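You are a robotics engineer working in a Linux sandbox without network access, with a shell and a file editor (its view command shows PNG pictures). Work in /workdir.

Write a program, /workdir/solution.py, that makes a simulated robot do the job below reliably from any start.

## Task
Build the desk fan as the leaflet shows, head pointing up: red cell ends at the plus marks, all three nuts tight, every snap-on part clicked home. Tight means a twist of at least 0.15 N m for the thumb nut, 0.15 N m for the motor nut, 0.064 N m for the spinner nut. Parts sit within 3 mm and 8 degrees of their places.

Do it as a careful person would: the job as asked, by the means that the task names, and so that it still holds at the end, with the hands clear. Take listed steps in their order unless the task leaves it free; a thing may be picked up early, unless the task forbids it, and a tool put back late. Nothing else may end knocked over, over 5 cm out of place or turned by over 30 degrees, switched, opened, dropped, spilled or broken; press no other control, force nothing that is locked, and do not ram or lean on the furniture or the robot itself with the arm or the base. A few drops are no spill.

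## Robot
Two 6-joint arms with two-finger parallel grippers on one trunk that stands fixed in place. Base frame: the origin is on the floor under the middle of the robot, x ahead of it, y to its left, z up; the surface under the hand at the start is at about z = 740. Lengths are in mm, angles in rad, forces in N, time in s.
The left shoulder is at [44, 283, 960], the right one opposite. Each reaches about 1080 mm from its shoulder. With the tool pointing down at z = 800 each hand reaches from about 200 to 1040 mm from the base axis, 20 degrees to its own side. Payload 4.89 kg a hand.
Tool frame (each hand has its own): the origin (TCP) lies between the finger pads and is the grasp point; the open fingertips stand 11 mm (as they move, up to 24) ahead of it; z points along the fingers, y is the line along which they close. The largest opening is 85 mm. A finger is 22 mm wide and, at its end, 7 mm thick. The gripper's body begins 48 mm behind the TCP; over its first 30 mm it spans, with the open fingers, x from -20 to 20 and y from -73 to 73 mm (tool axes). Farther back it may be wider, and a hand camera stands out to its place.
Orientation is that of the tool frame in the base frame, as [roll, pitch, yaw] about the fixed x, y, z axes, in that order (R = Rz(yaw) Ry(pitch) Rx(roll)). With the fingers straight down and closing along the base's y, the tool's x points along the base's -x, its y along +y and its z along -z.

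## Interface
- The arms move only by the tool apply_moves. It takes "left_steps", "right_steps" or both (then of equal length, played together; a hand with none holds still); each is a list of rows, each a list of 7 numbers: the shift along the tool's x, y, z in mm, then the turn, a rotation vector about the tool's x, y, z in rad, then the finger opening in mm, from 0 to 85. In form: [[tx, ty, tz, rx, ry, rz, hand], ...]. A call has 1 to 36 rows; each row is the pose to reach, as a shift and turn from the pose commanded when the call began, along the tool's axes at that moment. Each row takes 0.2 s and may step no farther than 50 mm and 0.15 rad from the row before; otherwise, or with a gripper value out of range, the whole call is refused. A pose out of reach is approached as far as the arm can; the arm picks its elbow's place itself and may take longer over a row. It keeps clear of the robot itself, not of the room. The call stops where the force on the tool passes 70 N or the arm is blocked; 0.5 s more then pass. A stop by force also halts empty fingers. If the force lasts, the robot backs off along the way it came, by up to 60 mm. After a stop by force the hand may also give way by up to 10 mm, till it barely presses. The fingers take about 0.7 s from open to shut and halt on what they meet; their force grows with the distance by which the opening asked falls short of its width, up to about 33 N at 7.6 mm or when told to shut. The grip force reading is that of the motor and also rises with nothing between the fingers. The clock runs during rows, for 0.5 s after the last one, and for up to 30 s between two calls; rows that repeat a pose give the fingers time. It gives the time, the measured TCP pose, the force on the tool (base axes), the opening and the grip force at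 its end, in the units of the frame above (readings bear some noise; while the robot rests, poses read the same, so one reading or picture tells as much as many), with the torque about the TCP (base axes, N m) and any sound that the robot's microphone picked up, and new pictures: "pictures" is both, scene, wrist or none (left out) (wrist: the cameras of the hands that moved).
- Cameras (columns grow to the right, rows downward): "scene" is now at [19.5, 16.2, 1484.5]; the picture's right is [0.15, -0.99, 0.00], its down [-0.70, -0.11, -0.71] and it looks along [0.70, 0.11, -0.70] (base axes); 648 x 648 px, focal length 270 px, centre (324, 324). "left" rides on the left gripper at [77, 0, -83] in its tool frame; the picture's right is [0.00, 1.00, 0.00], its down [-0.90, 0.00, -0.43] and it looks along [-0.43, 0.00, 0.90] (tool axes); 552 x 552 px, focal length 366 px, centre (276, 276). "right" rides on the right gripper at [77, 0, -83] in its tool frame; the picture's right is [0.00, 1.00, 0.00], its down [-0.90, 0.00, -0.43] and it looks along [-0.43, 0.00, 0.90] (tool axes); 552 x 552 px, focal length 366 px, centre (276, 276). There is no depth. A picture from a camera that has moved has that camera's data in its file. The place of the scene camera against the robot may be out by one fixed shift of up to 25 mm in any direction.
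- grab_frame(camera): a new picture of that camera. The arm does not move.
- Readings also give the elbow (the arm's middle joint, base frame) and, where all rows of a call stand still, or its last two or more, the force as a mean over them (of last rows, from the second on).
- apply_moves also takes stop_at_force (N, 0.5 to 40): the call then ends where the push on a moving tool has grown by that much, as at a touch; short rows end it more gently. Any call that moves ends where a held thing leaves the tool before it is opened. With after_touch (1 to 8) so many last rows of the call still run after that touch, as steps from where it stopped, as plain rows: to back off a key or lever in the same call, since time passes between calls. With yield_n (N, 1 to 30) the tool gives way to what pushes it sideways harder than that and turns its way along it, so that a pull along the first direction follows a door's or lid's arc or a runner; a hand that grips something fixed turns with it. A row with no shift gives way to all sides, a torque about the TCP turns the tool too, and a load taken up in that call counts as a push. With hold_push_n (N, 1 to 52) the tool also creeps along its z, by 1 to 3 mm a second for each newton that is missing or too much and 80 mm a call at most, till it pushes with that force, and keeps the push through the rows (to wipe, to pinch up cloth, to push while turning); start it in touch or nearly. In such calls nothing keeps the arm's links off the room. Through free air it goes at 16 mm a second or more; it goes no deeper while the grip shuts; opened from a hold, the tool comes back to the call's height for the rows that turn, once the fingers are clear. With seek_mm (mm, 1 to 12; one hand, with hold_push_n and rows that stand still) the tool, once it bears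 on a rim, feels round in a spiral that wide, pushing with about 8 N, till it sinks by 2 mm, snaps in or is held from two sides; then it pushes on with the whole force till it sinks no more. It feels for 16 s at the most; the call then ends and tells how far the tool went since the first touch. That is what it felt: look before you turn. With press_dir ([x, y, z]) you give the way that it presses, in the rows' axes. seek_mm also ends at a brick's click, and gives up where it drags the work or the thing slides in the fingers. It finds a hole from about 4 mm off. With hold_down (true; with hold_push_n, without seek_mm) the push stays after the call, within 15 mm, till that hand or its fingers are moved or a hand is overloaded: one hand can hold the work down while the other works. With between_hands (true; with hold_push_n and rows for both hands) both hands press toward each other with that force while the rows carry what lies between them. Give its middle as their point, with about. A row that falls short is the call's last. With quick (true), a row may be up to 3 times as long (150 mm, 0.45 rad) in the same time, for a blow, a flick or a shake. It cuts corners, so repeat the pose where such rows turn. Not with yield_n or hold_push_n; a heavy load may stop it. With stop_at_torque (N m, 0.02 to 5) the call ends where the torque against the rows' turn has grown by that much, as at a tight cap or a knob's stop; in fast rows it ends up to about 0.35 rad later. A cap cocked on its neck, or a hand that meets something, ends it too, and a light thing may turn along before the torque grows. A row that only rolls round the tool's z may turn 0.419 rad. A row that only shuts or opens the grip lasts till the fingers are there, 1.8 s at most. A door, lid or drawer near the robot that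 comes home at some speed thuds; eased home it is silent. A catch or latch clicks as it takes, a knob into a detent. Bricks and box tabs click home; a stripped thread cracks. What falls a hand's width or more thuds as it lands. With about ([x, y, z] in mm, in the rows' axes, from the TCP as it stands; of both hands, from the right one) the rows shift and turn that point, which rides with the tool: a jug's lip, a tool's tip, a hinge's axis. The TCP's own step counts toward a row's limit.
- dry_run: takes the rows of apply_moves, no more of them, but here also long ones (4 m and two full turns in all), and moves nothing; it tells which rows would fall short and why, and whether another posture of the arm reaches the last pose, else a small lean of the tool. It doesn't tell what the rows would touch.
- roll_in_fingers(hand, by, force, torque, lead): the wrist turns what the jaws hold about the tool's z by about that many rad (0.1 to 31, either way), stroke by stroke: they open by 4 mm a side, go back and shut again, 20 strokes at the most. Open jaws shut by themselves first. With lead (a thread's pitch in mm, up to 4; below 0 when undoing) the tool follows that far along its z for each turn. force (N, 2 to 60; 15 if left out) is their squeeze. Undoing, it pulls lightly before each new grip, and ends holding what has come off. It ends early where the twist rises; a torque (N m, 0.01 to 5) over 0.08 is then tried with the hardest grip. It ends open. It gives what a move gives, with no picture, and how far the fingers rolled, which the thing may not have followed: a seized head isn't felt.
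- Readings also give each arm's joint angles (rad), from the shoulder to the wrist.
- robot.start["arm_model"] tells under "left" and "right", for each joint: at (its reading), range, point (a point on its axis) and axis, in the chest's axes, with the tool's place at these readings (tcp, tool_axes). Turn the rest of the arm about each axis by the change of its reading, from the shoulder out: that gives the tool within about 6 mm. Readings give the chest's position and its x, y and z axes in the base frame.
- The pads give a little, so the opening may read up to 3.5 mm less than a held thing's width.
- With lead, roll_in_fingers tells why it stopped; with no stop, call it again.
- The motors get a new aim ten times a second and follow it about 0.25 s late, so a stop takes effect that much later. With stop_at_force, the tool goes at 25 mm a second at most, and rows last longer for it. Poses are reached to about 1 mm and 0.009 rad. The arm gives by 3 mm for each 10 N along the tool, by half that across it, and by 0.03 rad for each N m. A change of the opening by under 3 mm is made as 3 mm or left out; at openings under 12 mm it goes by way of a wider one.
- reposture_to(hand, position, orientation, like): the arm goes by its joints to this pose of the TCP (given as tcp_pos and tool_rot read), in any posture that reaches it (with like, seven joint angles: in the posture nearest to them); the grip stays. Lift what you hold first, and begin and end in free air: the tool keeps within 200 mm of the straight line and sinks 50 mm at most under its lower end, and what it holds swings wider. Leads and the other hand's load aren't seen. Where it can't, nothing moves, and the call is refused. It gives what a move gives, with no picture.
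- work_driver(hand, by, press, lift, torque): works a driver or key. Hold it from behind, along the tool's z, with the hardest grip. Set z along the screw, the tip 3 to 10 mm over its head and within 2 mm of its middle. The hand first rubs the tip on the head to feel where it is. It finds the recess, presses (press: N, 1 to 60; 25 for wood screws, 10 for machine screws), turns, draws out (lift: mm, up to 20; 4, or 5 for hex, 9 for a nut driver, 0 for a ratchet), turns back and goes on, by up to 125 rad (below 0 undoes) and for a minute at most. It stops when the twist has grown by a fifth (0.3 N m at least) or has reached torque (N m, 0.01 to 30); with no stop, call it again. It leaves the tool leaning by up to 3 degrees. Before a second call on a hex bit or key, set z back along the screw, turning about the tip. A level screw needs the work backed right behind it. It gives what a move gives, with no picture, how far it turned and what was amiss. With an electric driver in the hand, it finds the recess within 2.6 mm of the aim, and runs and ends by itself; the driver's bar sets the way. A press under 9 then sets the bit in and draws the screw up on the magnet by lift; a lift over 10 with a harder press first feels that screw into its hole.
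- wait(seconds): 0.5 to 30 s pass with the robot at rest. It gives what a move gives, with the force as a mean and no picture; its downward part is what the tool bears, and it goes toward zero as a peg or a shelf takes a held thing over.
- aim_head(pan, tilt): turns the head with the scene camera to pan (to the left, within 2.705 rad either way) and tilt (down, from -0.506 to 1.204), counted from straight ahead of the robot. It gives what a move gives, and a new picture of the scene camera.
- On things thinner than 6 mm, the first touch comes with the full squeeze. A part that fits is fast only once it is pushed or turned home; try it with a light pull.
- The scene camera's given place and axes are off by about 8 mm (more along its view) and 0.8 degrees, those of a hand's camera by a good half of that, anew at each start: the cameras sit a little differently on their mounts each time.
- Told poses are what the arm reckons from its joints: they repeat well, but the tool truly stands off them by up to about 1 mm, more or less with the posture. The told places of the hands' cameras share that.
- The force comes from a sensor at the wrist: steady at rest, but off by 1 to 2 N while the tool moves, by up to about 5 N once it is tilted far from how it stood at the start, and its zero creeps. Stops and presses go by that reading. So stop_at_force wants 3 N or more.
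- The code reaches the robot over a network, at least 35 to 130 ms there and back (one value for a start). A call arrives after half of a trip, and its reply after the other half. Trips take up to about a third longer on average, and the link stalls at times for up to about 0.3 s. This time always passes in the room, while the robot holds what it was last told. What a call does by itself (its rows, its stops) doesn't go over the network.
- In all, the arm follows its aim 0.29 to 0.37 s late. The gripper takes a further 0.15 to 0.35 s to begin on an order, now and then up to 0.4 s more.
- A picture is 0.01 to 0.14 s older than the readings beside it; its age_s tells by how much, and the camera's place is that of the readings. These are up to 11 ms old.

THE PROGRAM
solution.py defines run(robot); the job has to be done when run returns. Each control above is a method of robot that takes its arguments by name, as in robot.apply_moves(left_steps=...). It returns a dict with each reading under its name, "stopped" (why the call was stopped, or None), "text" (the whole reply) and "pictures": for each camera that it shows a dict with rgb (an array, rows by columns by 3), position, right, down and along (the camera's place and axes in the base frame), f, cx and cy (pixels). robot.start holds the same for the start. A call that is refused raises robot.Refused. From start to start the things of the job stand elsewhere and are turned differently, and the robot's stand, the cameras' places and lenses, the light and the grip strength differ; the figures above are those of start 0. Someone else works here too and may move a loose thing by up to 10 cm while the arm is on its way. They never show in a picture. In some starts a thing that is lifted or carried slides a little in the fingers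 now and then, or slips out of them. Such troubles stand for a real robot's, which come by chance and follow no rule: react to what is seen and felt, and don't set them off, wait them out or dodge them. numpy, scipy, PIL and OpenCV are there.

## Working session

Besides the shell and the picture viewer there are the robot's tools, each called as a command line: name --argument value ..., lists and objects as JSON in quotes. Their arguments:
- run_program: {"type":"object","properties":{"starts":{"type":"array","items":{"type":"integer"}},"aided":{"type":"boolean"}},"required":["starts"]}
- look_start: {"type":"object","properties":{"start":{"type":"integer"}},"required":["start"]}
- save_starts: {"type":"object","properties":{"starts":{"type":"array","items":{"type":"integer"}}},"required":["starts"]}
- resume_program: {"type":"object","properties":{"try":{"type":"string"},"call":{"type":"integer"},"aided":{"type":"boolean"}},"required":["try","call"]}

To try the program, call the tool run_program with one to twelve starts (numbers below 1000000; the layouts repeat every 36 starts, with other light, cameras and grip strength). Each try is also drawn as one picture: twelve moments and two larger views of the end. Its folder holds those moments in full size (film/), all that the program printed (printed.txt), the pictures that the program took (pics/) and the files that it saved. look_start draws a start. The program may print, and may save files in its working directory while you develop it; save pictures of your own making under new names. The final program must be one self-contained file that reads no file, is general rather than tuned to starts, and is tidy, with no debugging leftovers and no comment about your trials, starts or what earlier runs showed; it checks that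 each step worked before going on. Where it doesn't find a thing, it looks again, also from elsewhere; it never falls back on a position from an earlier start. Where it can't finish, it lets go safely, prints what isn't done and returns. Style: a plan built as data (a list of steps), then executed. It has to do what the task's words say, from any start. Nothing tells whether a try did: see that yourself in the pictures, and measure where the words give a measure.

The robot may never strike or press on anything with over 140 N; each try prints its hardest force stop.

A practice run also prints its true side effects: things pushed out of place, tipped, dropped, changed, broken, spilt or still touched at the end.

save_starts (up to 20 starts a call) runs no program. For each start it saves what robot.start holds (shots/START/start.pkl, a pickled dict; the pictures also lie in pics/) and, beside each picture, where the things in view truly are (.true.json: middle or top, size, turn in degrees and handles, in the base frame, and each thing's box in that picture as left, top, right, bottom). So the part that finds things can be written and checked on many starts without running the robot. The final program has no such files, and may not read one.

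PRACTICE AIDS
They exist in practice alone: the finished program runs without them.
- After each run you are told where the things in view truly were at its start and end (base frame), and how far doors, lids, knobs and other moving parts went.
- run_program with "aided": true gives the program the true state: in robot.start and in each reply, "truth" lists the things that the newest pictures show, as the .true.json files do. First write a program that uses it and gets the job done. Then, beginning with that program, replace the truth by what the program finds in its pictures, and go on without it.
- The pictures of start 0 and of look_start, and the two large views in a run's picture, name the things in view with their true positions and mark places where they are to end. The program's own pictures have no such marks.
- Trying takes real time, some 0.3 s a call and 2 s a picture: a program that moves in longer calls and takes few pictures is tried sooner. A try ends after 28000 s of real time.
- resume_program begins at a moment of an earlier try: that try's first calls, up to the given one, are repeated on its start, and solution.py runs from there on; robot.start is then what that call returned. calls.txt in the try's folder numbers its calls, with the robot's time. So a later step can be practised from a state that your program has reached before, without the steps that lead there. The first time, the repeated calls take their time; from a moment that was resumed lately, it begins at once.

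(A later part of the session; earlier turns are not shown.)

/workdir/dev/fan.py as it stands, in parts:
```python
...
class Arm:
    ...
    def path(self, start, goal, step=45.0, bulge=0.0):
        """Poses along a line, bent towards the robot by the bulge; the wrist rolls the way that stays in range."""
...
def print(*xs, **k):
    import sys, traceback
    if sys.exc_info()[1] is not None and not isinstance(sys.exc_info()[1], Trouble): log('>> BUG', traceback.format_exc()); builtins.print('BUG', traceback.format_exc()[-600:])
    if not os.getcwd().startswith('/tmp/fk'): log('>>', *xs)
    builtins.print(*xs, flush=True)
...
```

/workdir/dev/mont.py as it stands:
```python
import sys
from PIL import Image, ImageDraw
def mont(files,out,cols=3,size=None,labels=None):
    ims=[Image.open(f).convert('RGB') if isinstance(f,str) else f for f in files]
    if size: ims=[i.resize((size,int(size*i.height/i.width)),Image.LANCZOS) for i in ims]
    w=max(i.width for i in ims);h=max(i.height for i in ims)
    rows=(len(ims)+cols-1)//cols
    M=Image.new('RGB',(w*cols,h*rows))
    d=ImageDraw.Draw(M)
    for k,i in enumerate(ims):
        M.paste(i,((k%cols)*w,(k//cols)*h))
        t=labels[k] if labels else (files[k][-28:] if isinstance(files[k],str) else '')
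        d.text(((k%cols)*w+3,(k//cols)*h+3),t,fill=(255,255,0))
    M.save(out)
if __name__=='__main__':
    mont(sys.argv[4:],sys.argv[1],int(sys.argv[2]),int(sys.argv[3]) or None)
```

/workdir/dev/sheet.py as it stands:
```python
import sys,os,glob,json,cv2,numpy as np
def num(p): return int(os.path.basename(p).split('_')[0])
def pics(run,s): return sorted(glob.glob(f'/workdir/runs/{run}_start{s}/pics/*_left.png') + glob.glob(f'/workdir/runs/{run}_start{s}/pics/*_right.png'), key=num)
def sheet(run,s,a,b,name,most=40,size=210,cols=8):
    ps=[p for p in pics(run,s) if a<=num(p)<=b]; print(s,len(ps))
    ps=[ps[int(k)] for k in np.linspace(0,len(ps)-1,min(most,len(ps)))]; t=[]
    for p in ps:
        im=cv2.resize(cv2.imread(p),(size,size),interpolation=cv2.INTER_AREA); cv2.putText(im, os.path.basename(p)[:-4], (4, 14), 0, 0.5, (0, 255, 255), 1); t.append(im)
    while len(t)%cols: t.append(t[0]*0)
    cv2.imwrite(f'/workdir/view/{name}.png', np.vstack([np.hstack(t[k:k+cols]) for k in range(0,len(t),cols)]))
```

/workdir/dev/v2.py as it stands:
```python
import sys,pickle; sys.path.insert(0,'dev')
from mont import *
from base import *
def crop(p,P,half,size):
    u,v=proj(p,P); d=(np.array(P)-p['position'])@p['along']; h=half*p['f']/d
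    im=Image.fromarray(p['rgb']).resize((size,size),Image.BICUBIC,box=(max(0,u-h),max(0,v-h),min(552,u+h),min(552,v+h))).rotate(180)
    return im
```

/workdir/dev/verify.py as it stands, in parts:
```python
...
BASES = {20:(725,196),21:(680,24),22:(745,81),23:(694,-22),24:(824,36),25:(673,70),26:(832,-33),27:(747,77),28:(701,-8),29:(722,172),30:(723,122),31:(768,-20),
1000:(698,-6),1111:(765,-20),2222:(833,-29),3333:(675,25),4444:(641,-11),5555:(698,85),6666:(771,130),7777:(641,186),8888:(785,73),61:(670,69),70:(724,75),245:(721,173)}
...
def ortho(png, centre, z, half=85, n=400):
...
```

View /workdir/view/end_025.png

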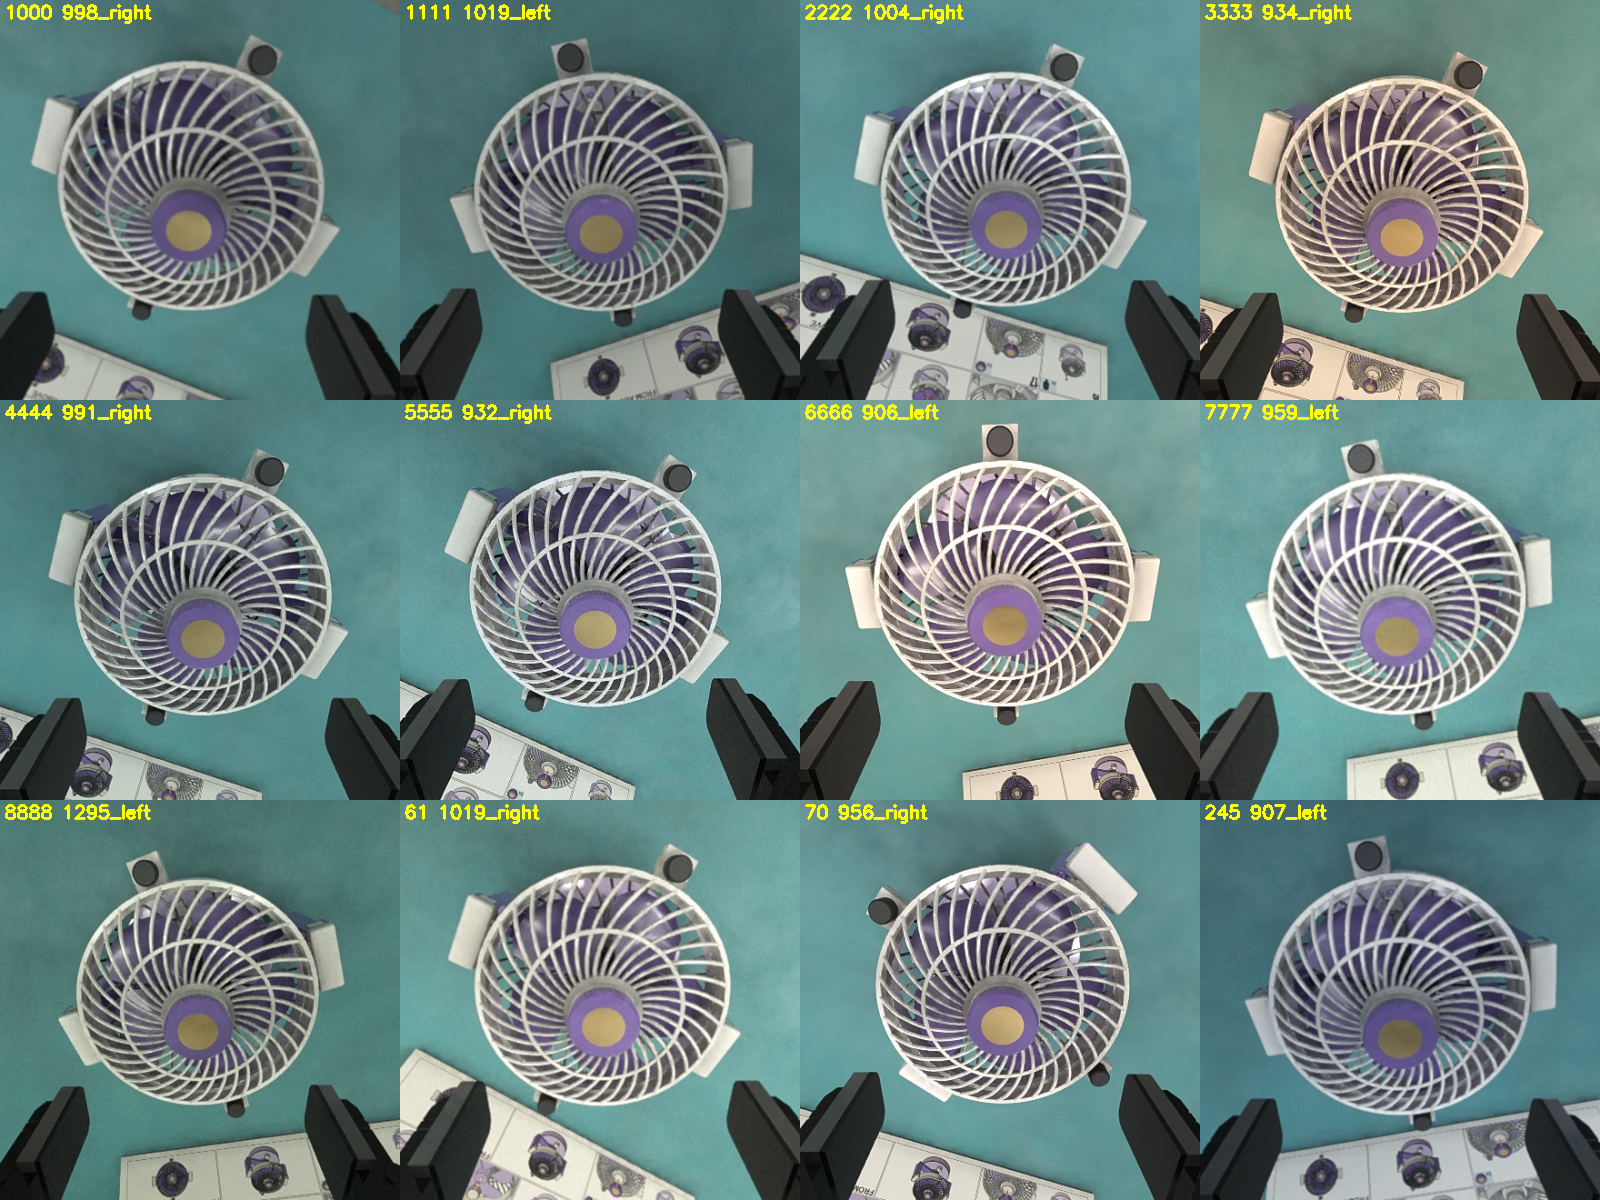

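View /workdir/view/k8888.png

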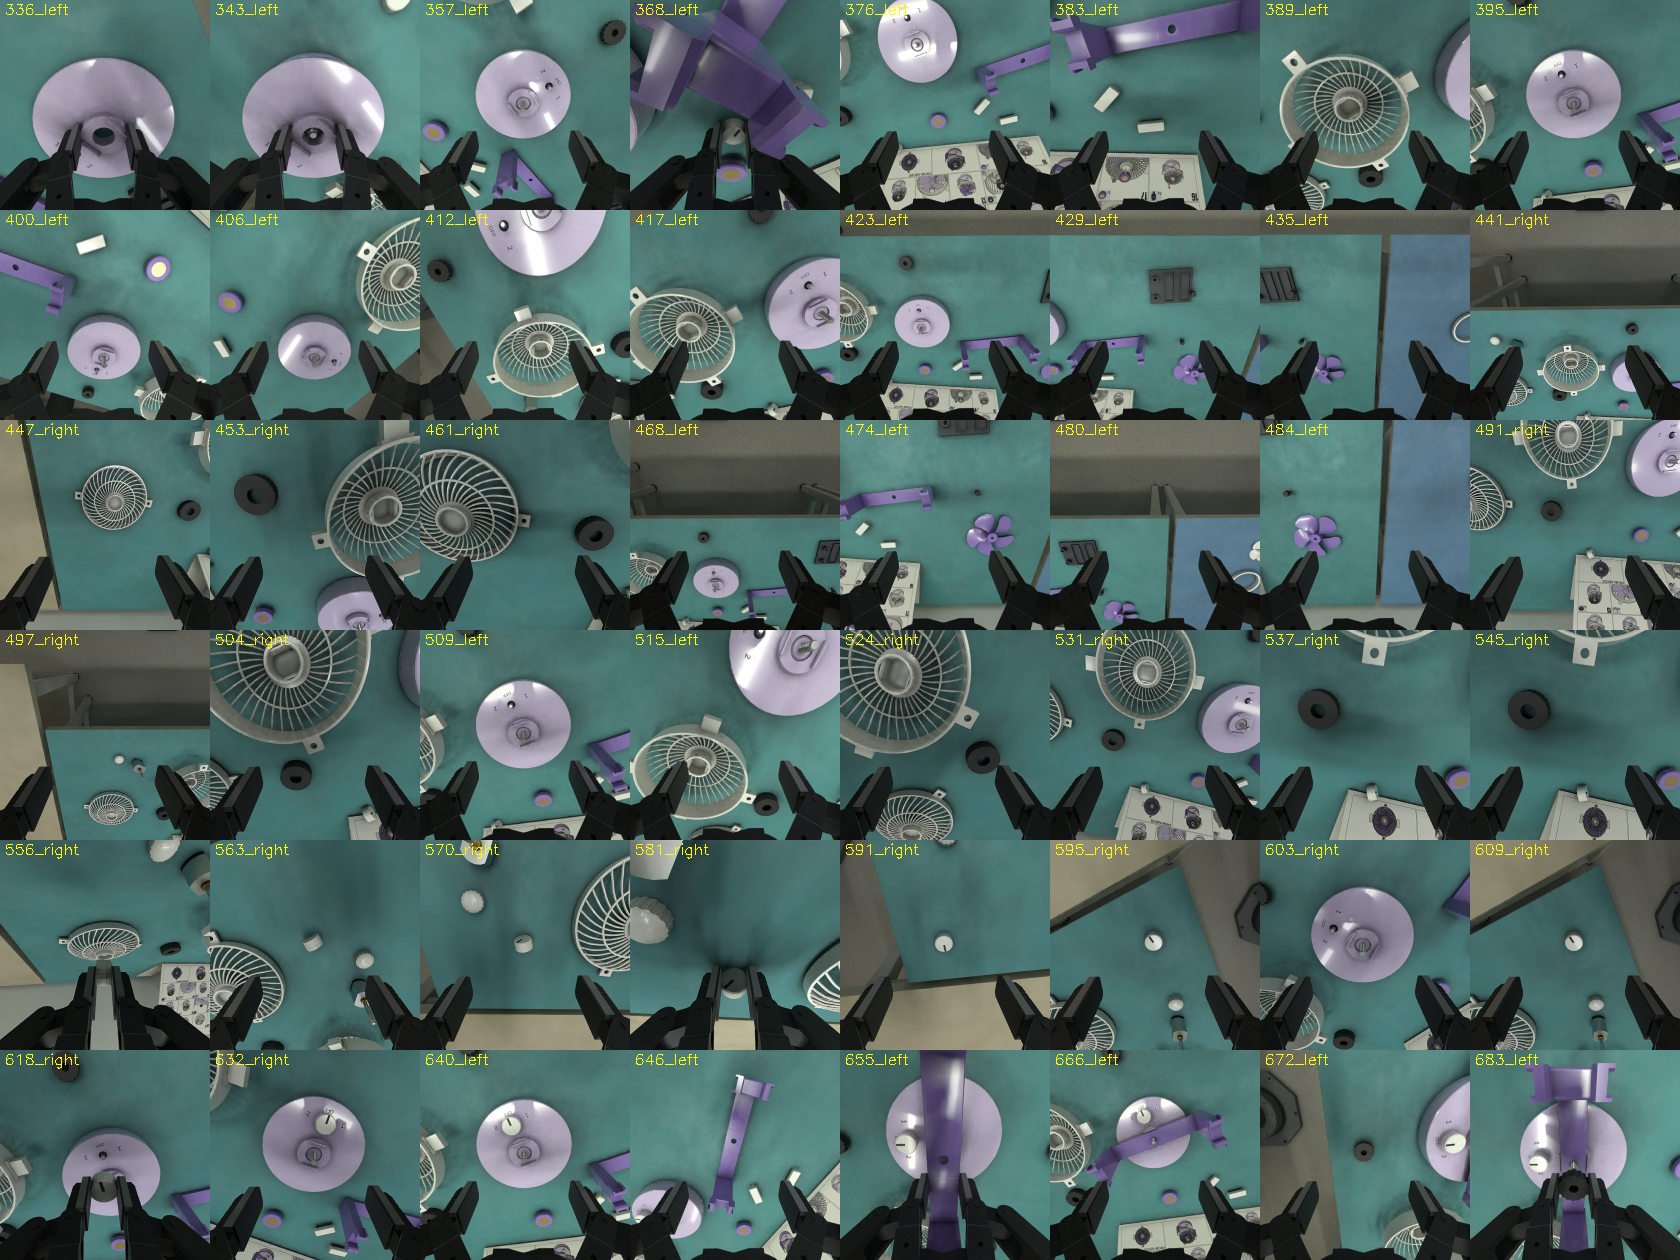

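```bash
cd /workdir; cat /tmp/v2.py | head -40; grep -c . runs/025_start6666/calls.txt; sed -n 395,420p runs/025_start6666/calls.txt; grep -il "crack\|pop\|thud" runs/025_start*/calls.txt
```

```text
import sys; sys.path.insert(0,'/workdir/dev')
from dv import *
ims=[]
for s,n,c in ((112,1896,(687,134,875)),(112,1903,(687,134,875))):
    V,T=kept('019',s,n)
    dg=[t for t in T if t.kind is DOMED_GUARD][0]
    for w in V: ims.append(crop(w,[(dg.kind.shape,dg.pose,'yellow')],c,45,4))
row(ims,'a.png',3)
847
395 843.9 s apply_moves
396 847.0 s apply_moves
397 847.1 s grab_frame
398 850.7 s apply_moves
399 850.8 s grab_frame
400 854.3 s apply_moves
401 854.4 s grab_frame
402 859.4 s apply_moves
403 859.5 s grab_frame
404 864.4 s apply_moves
405 864.5 s grab_frame
406 866.6 s apply_moves
407 870.1 s apply_moves
408 872.2 s apply_moves
409 873.4 s apply_moves
410 875.5 s apply_moves
411 875.8 s grab_frame
412 877.5 s apply_moves
413 881.6 s apply_moves
414 881.6 s grab_frame
415 882.9 s apply_moves
416 883.0 s grab_frame
417 884.2 s apply_moves
418 887.9 s apply_moves
419 889.4 s apply_moves
420 890.9 s apply_moves
```

```bash
cd /workdir; python3 - <<'E'
import sys; sys.path.insert(0,'dev')
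from sheet import *
from verify import ortho, BASES
S=[1000,1111,2222,3333,4444,5555,6666,7777,8888,61,70,245]
t=[]
for s in S:
    P=pics('025',s); N=[num(p) for p in P]
    g=[(k,N[k+1]-N[k]) for k in range(len(N)-1) if N[k+1]-N[k]>38]
    print(s,[(N[k],d) for k,d in g])
    for (k,d),z in zip(g[:3],(805,848,893)):
        im,ok=ortho(P[k+2],BASES[s],z,half=55,n=260)
        if im is None: im=cv2.resize(cv2.imread(P[k+2]),(260,260))
        cv2.putText(im,f'{s} {N[k+2]}',(4,18),0,.6,(0,255,255),2); t.append(im)
cv2.imwrite('view/nuts_025.png',np.vstack([np.hstack(t[k:k+6]) for k in range(0,len(t),6)]))
E
```

```text
1000 [(356, 88), (670, 41), (772, 72)]
1111 [(335, 92), (692, 44), (797, 75)]
2222 [(407, 95), (670, 43), (774, 74)]
3333 [(309, 90), (585, 42), (688, 92)]
4444 [(385, 89), (651, 42), (754, 82)]
5555 [(326, 92), (598, 44), (703, 78)]
6666 [(327, 92), (590, 43), (679, 72)]
7777 [(310, 100), (626, 45), (724, 77)]
8888 [(683, 93), (970, 44), (1074, 75)]
61 [(358, 91), (653, 42), (748, 76)]
70 [(361, 89), (626, 43), (729, 76)]
245 [(305, 92), (582, 45), (674, 77)]
```

View /workdir/view/nuts_025.png

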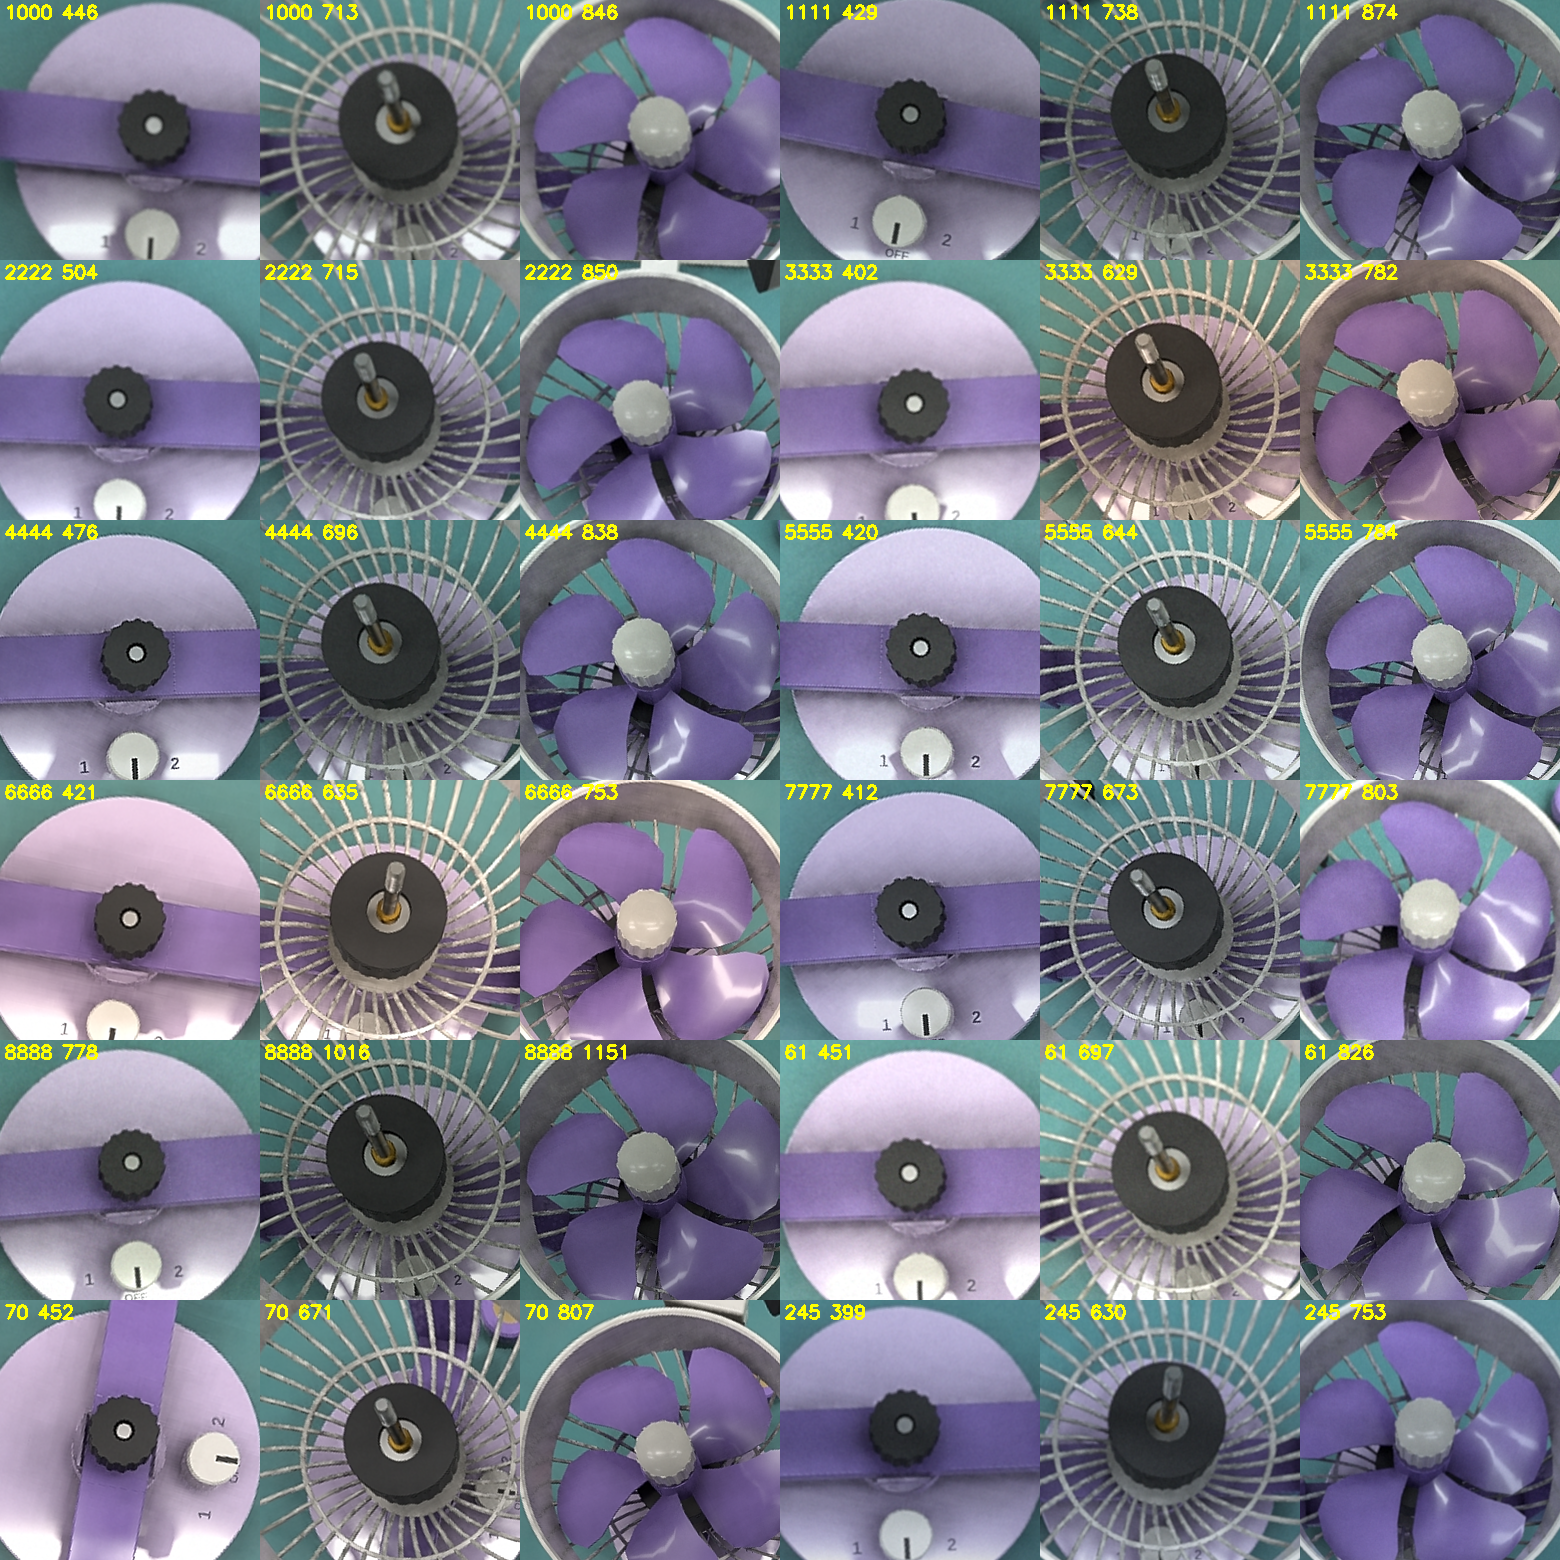

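```bash
cd /workdir; cmp solution.py runs/025_start70/solution.py && cmp solution.py /tmp/final_025.py && echo same; grep -n "^import\|^from" solution.py; grep -nE "open\(|pickle|truth|DEV|imwrite|np\.(load|save)" solution.py; for s in 1000 1111 2222 3333 4444 5555 6666 7777 8888 61 70 245; do f=runs/025_start$s/printed.txt; echo "$s drops $(grep -c 'slipped out' $f) shifts $(grep -c 'has shifted' $f) missed $(grep -c 'did not close\|met something' $f)"; done
```

```text
same
2:import copy
3:import math
4:from collections import Counter
5:from contextlib import contextmanager
6:from dataclasses import dataclass
7:from functools import cached_property, lru_cache, reduce
8:from itertools import chain, islice, product
10:import cv2
11:import numpy as np
12:from scipy import ndimage
13:from scipy.spatial import ConvexHull, cKDTree
14:from scipy.spatial.transform import Rotation
1000 drops 0 shifts 1 missed 1
1111 drops 1 shifts 4 missed 0
2222 drops 0 shifts 1 missed 1
3333 drops 0 shifts 1 missed 0
4444 drops 1 shifts 3 missed 1
5555 drops 0 shifts 3 missed 0
6666 drops 0 shifts 0 missed 0
7777 drops 1 shifts 3 missed 0
8888 drops 3 shifts 2 missed 0
61 drops 3 shifts 1 missed 0
70 drops 1 shifts 0 missed 0
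245 drops 0 shifts 2 missed 1
```

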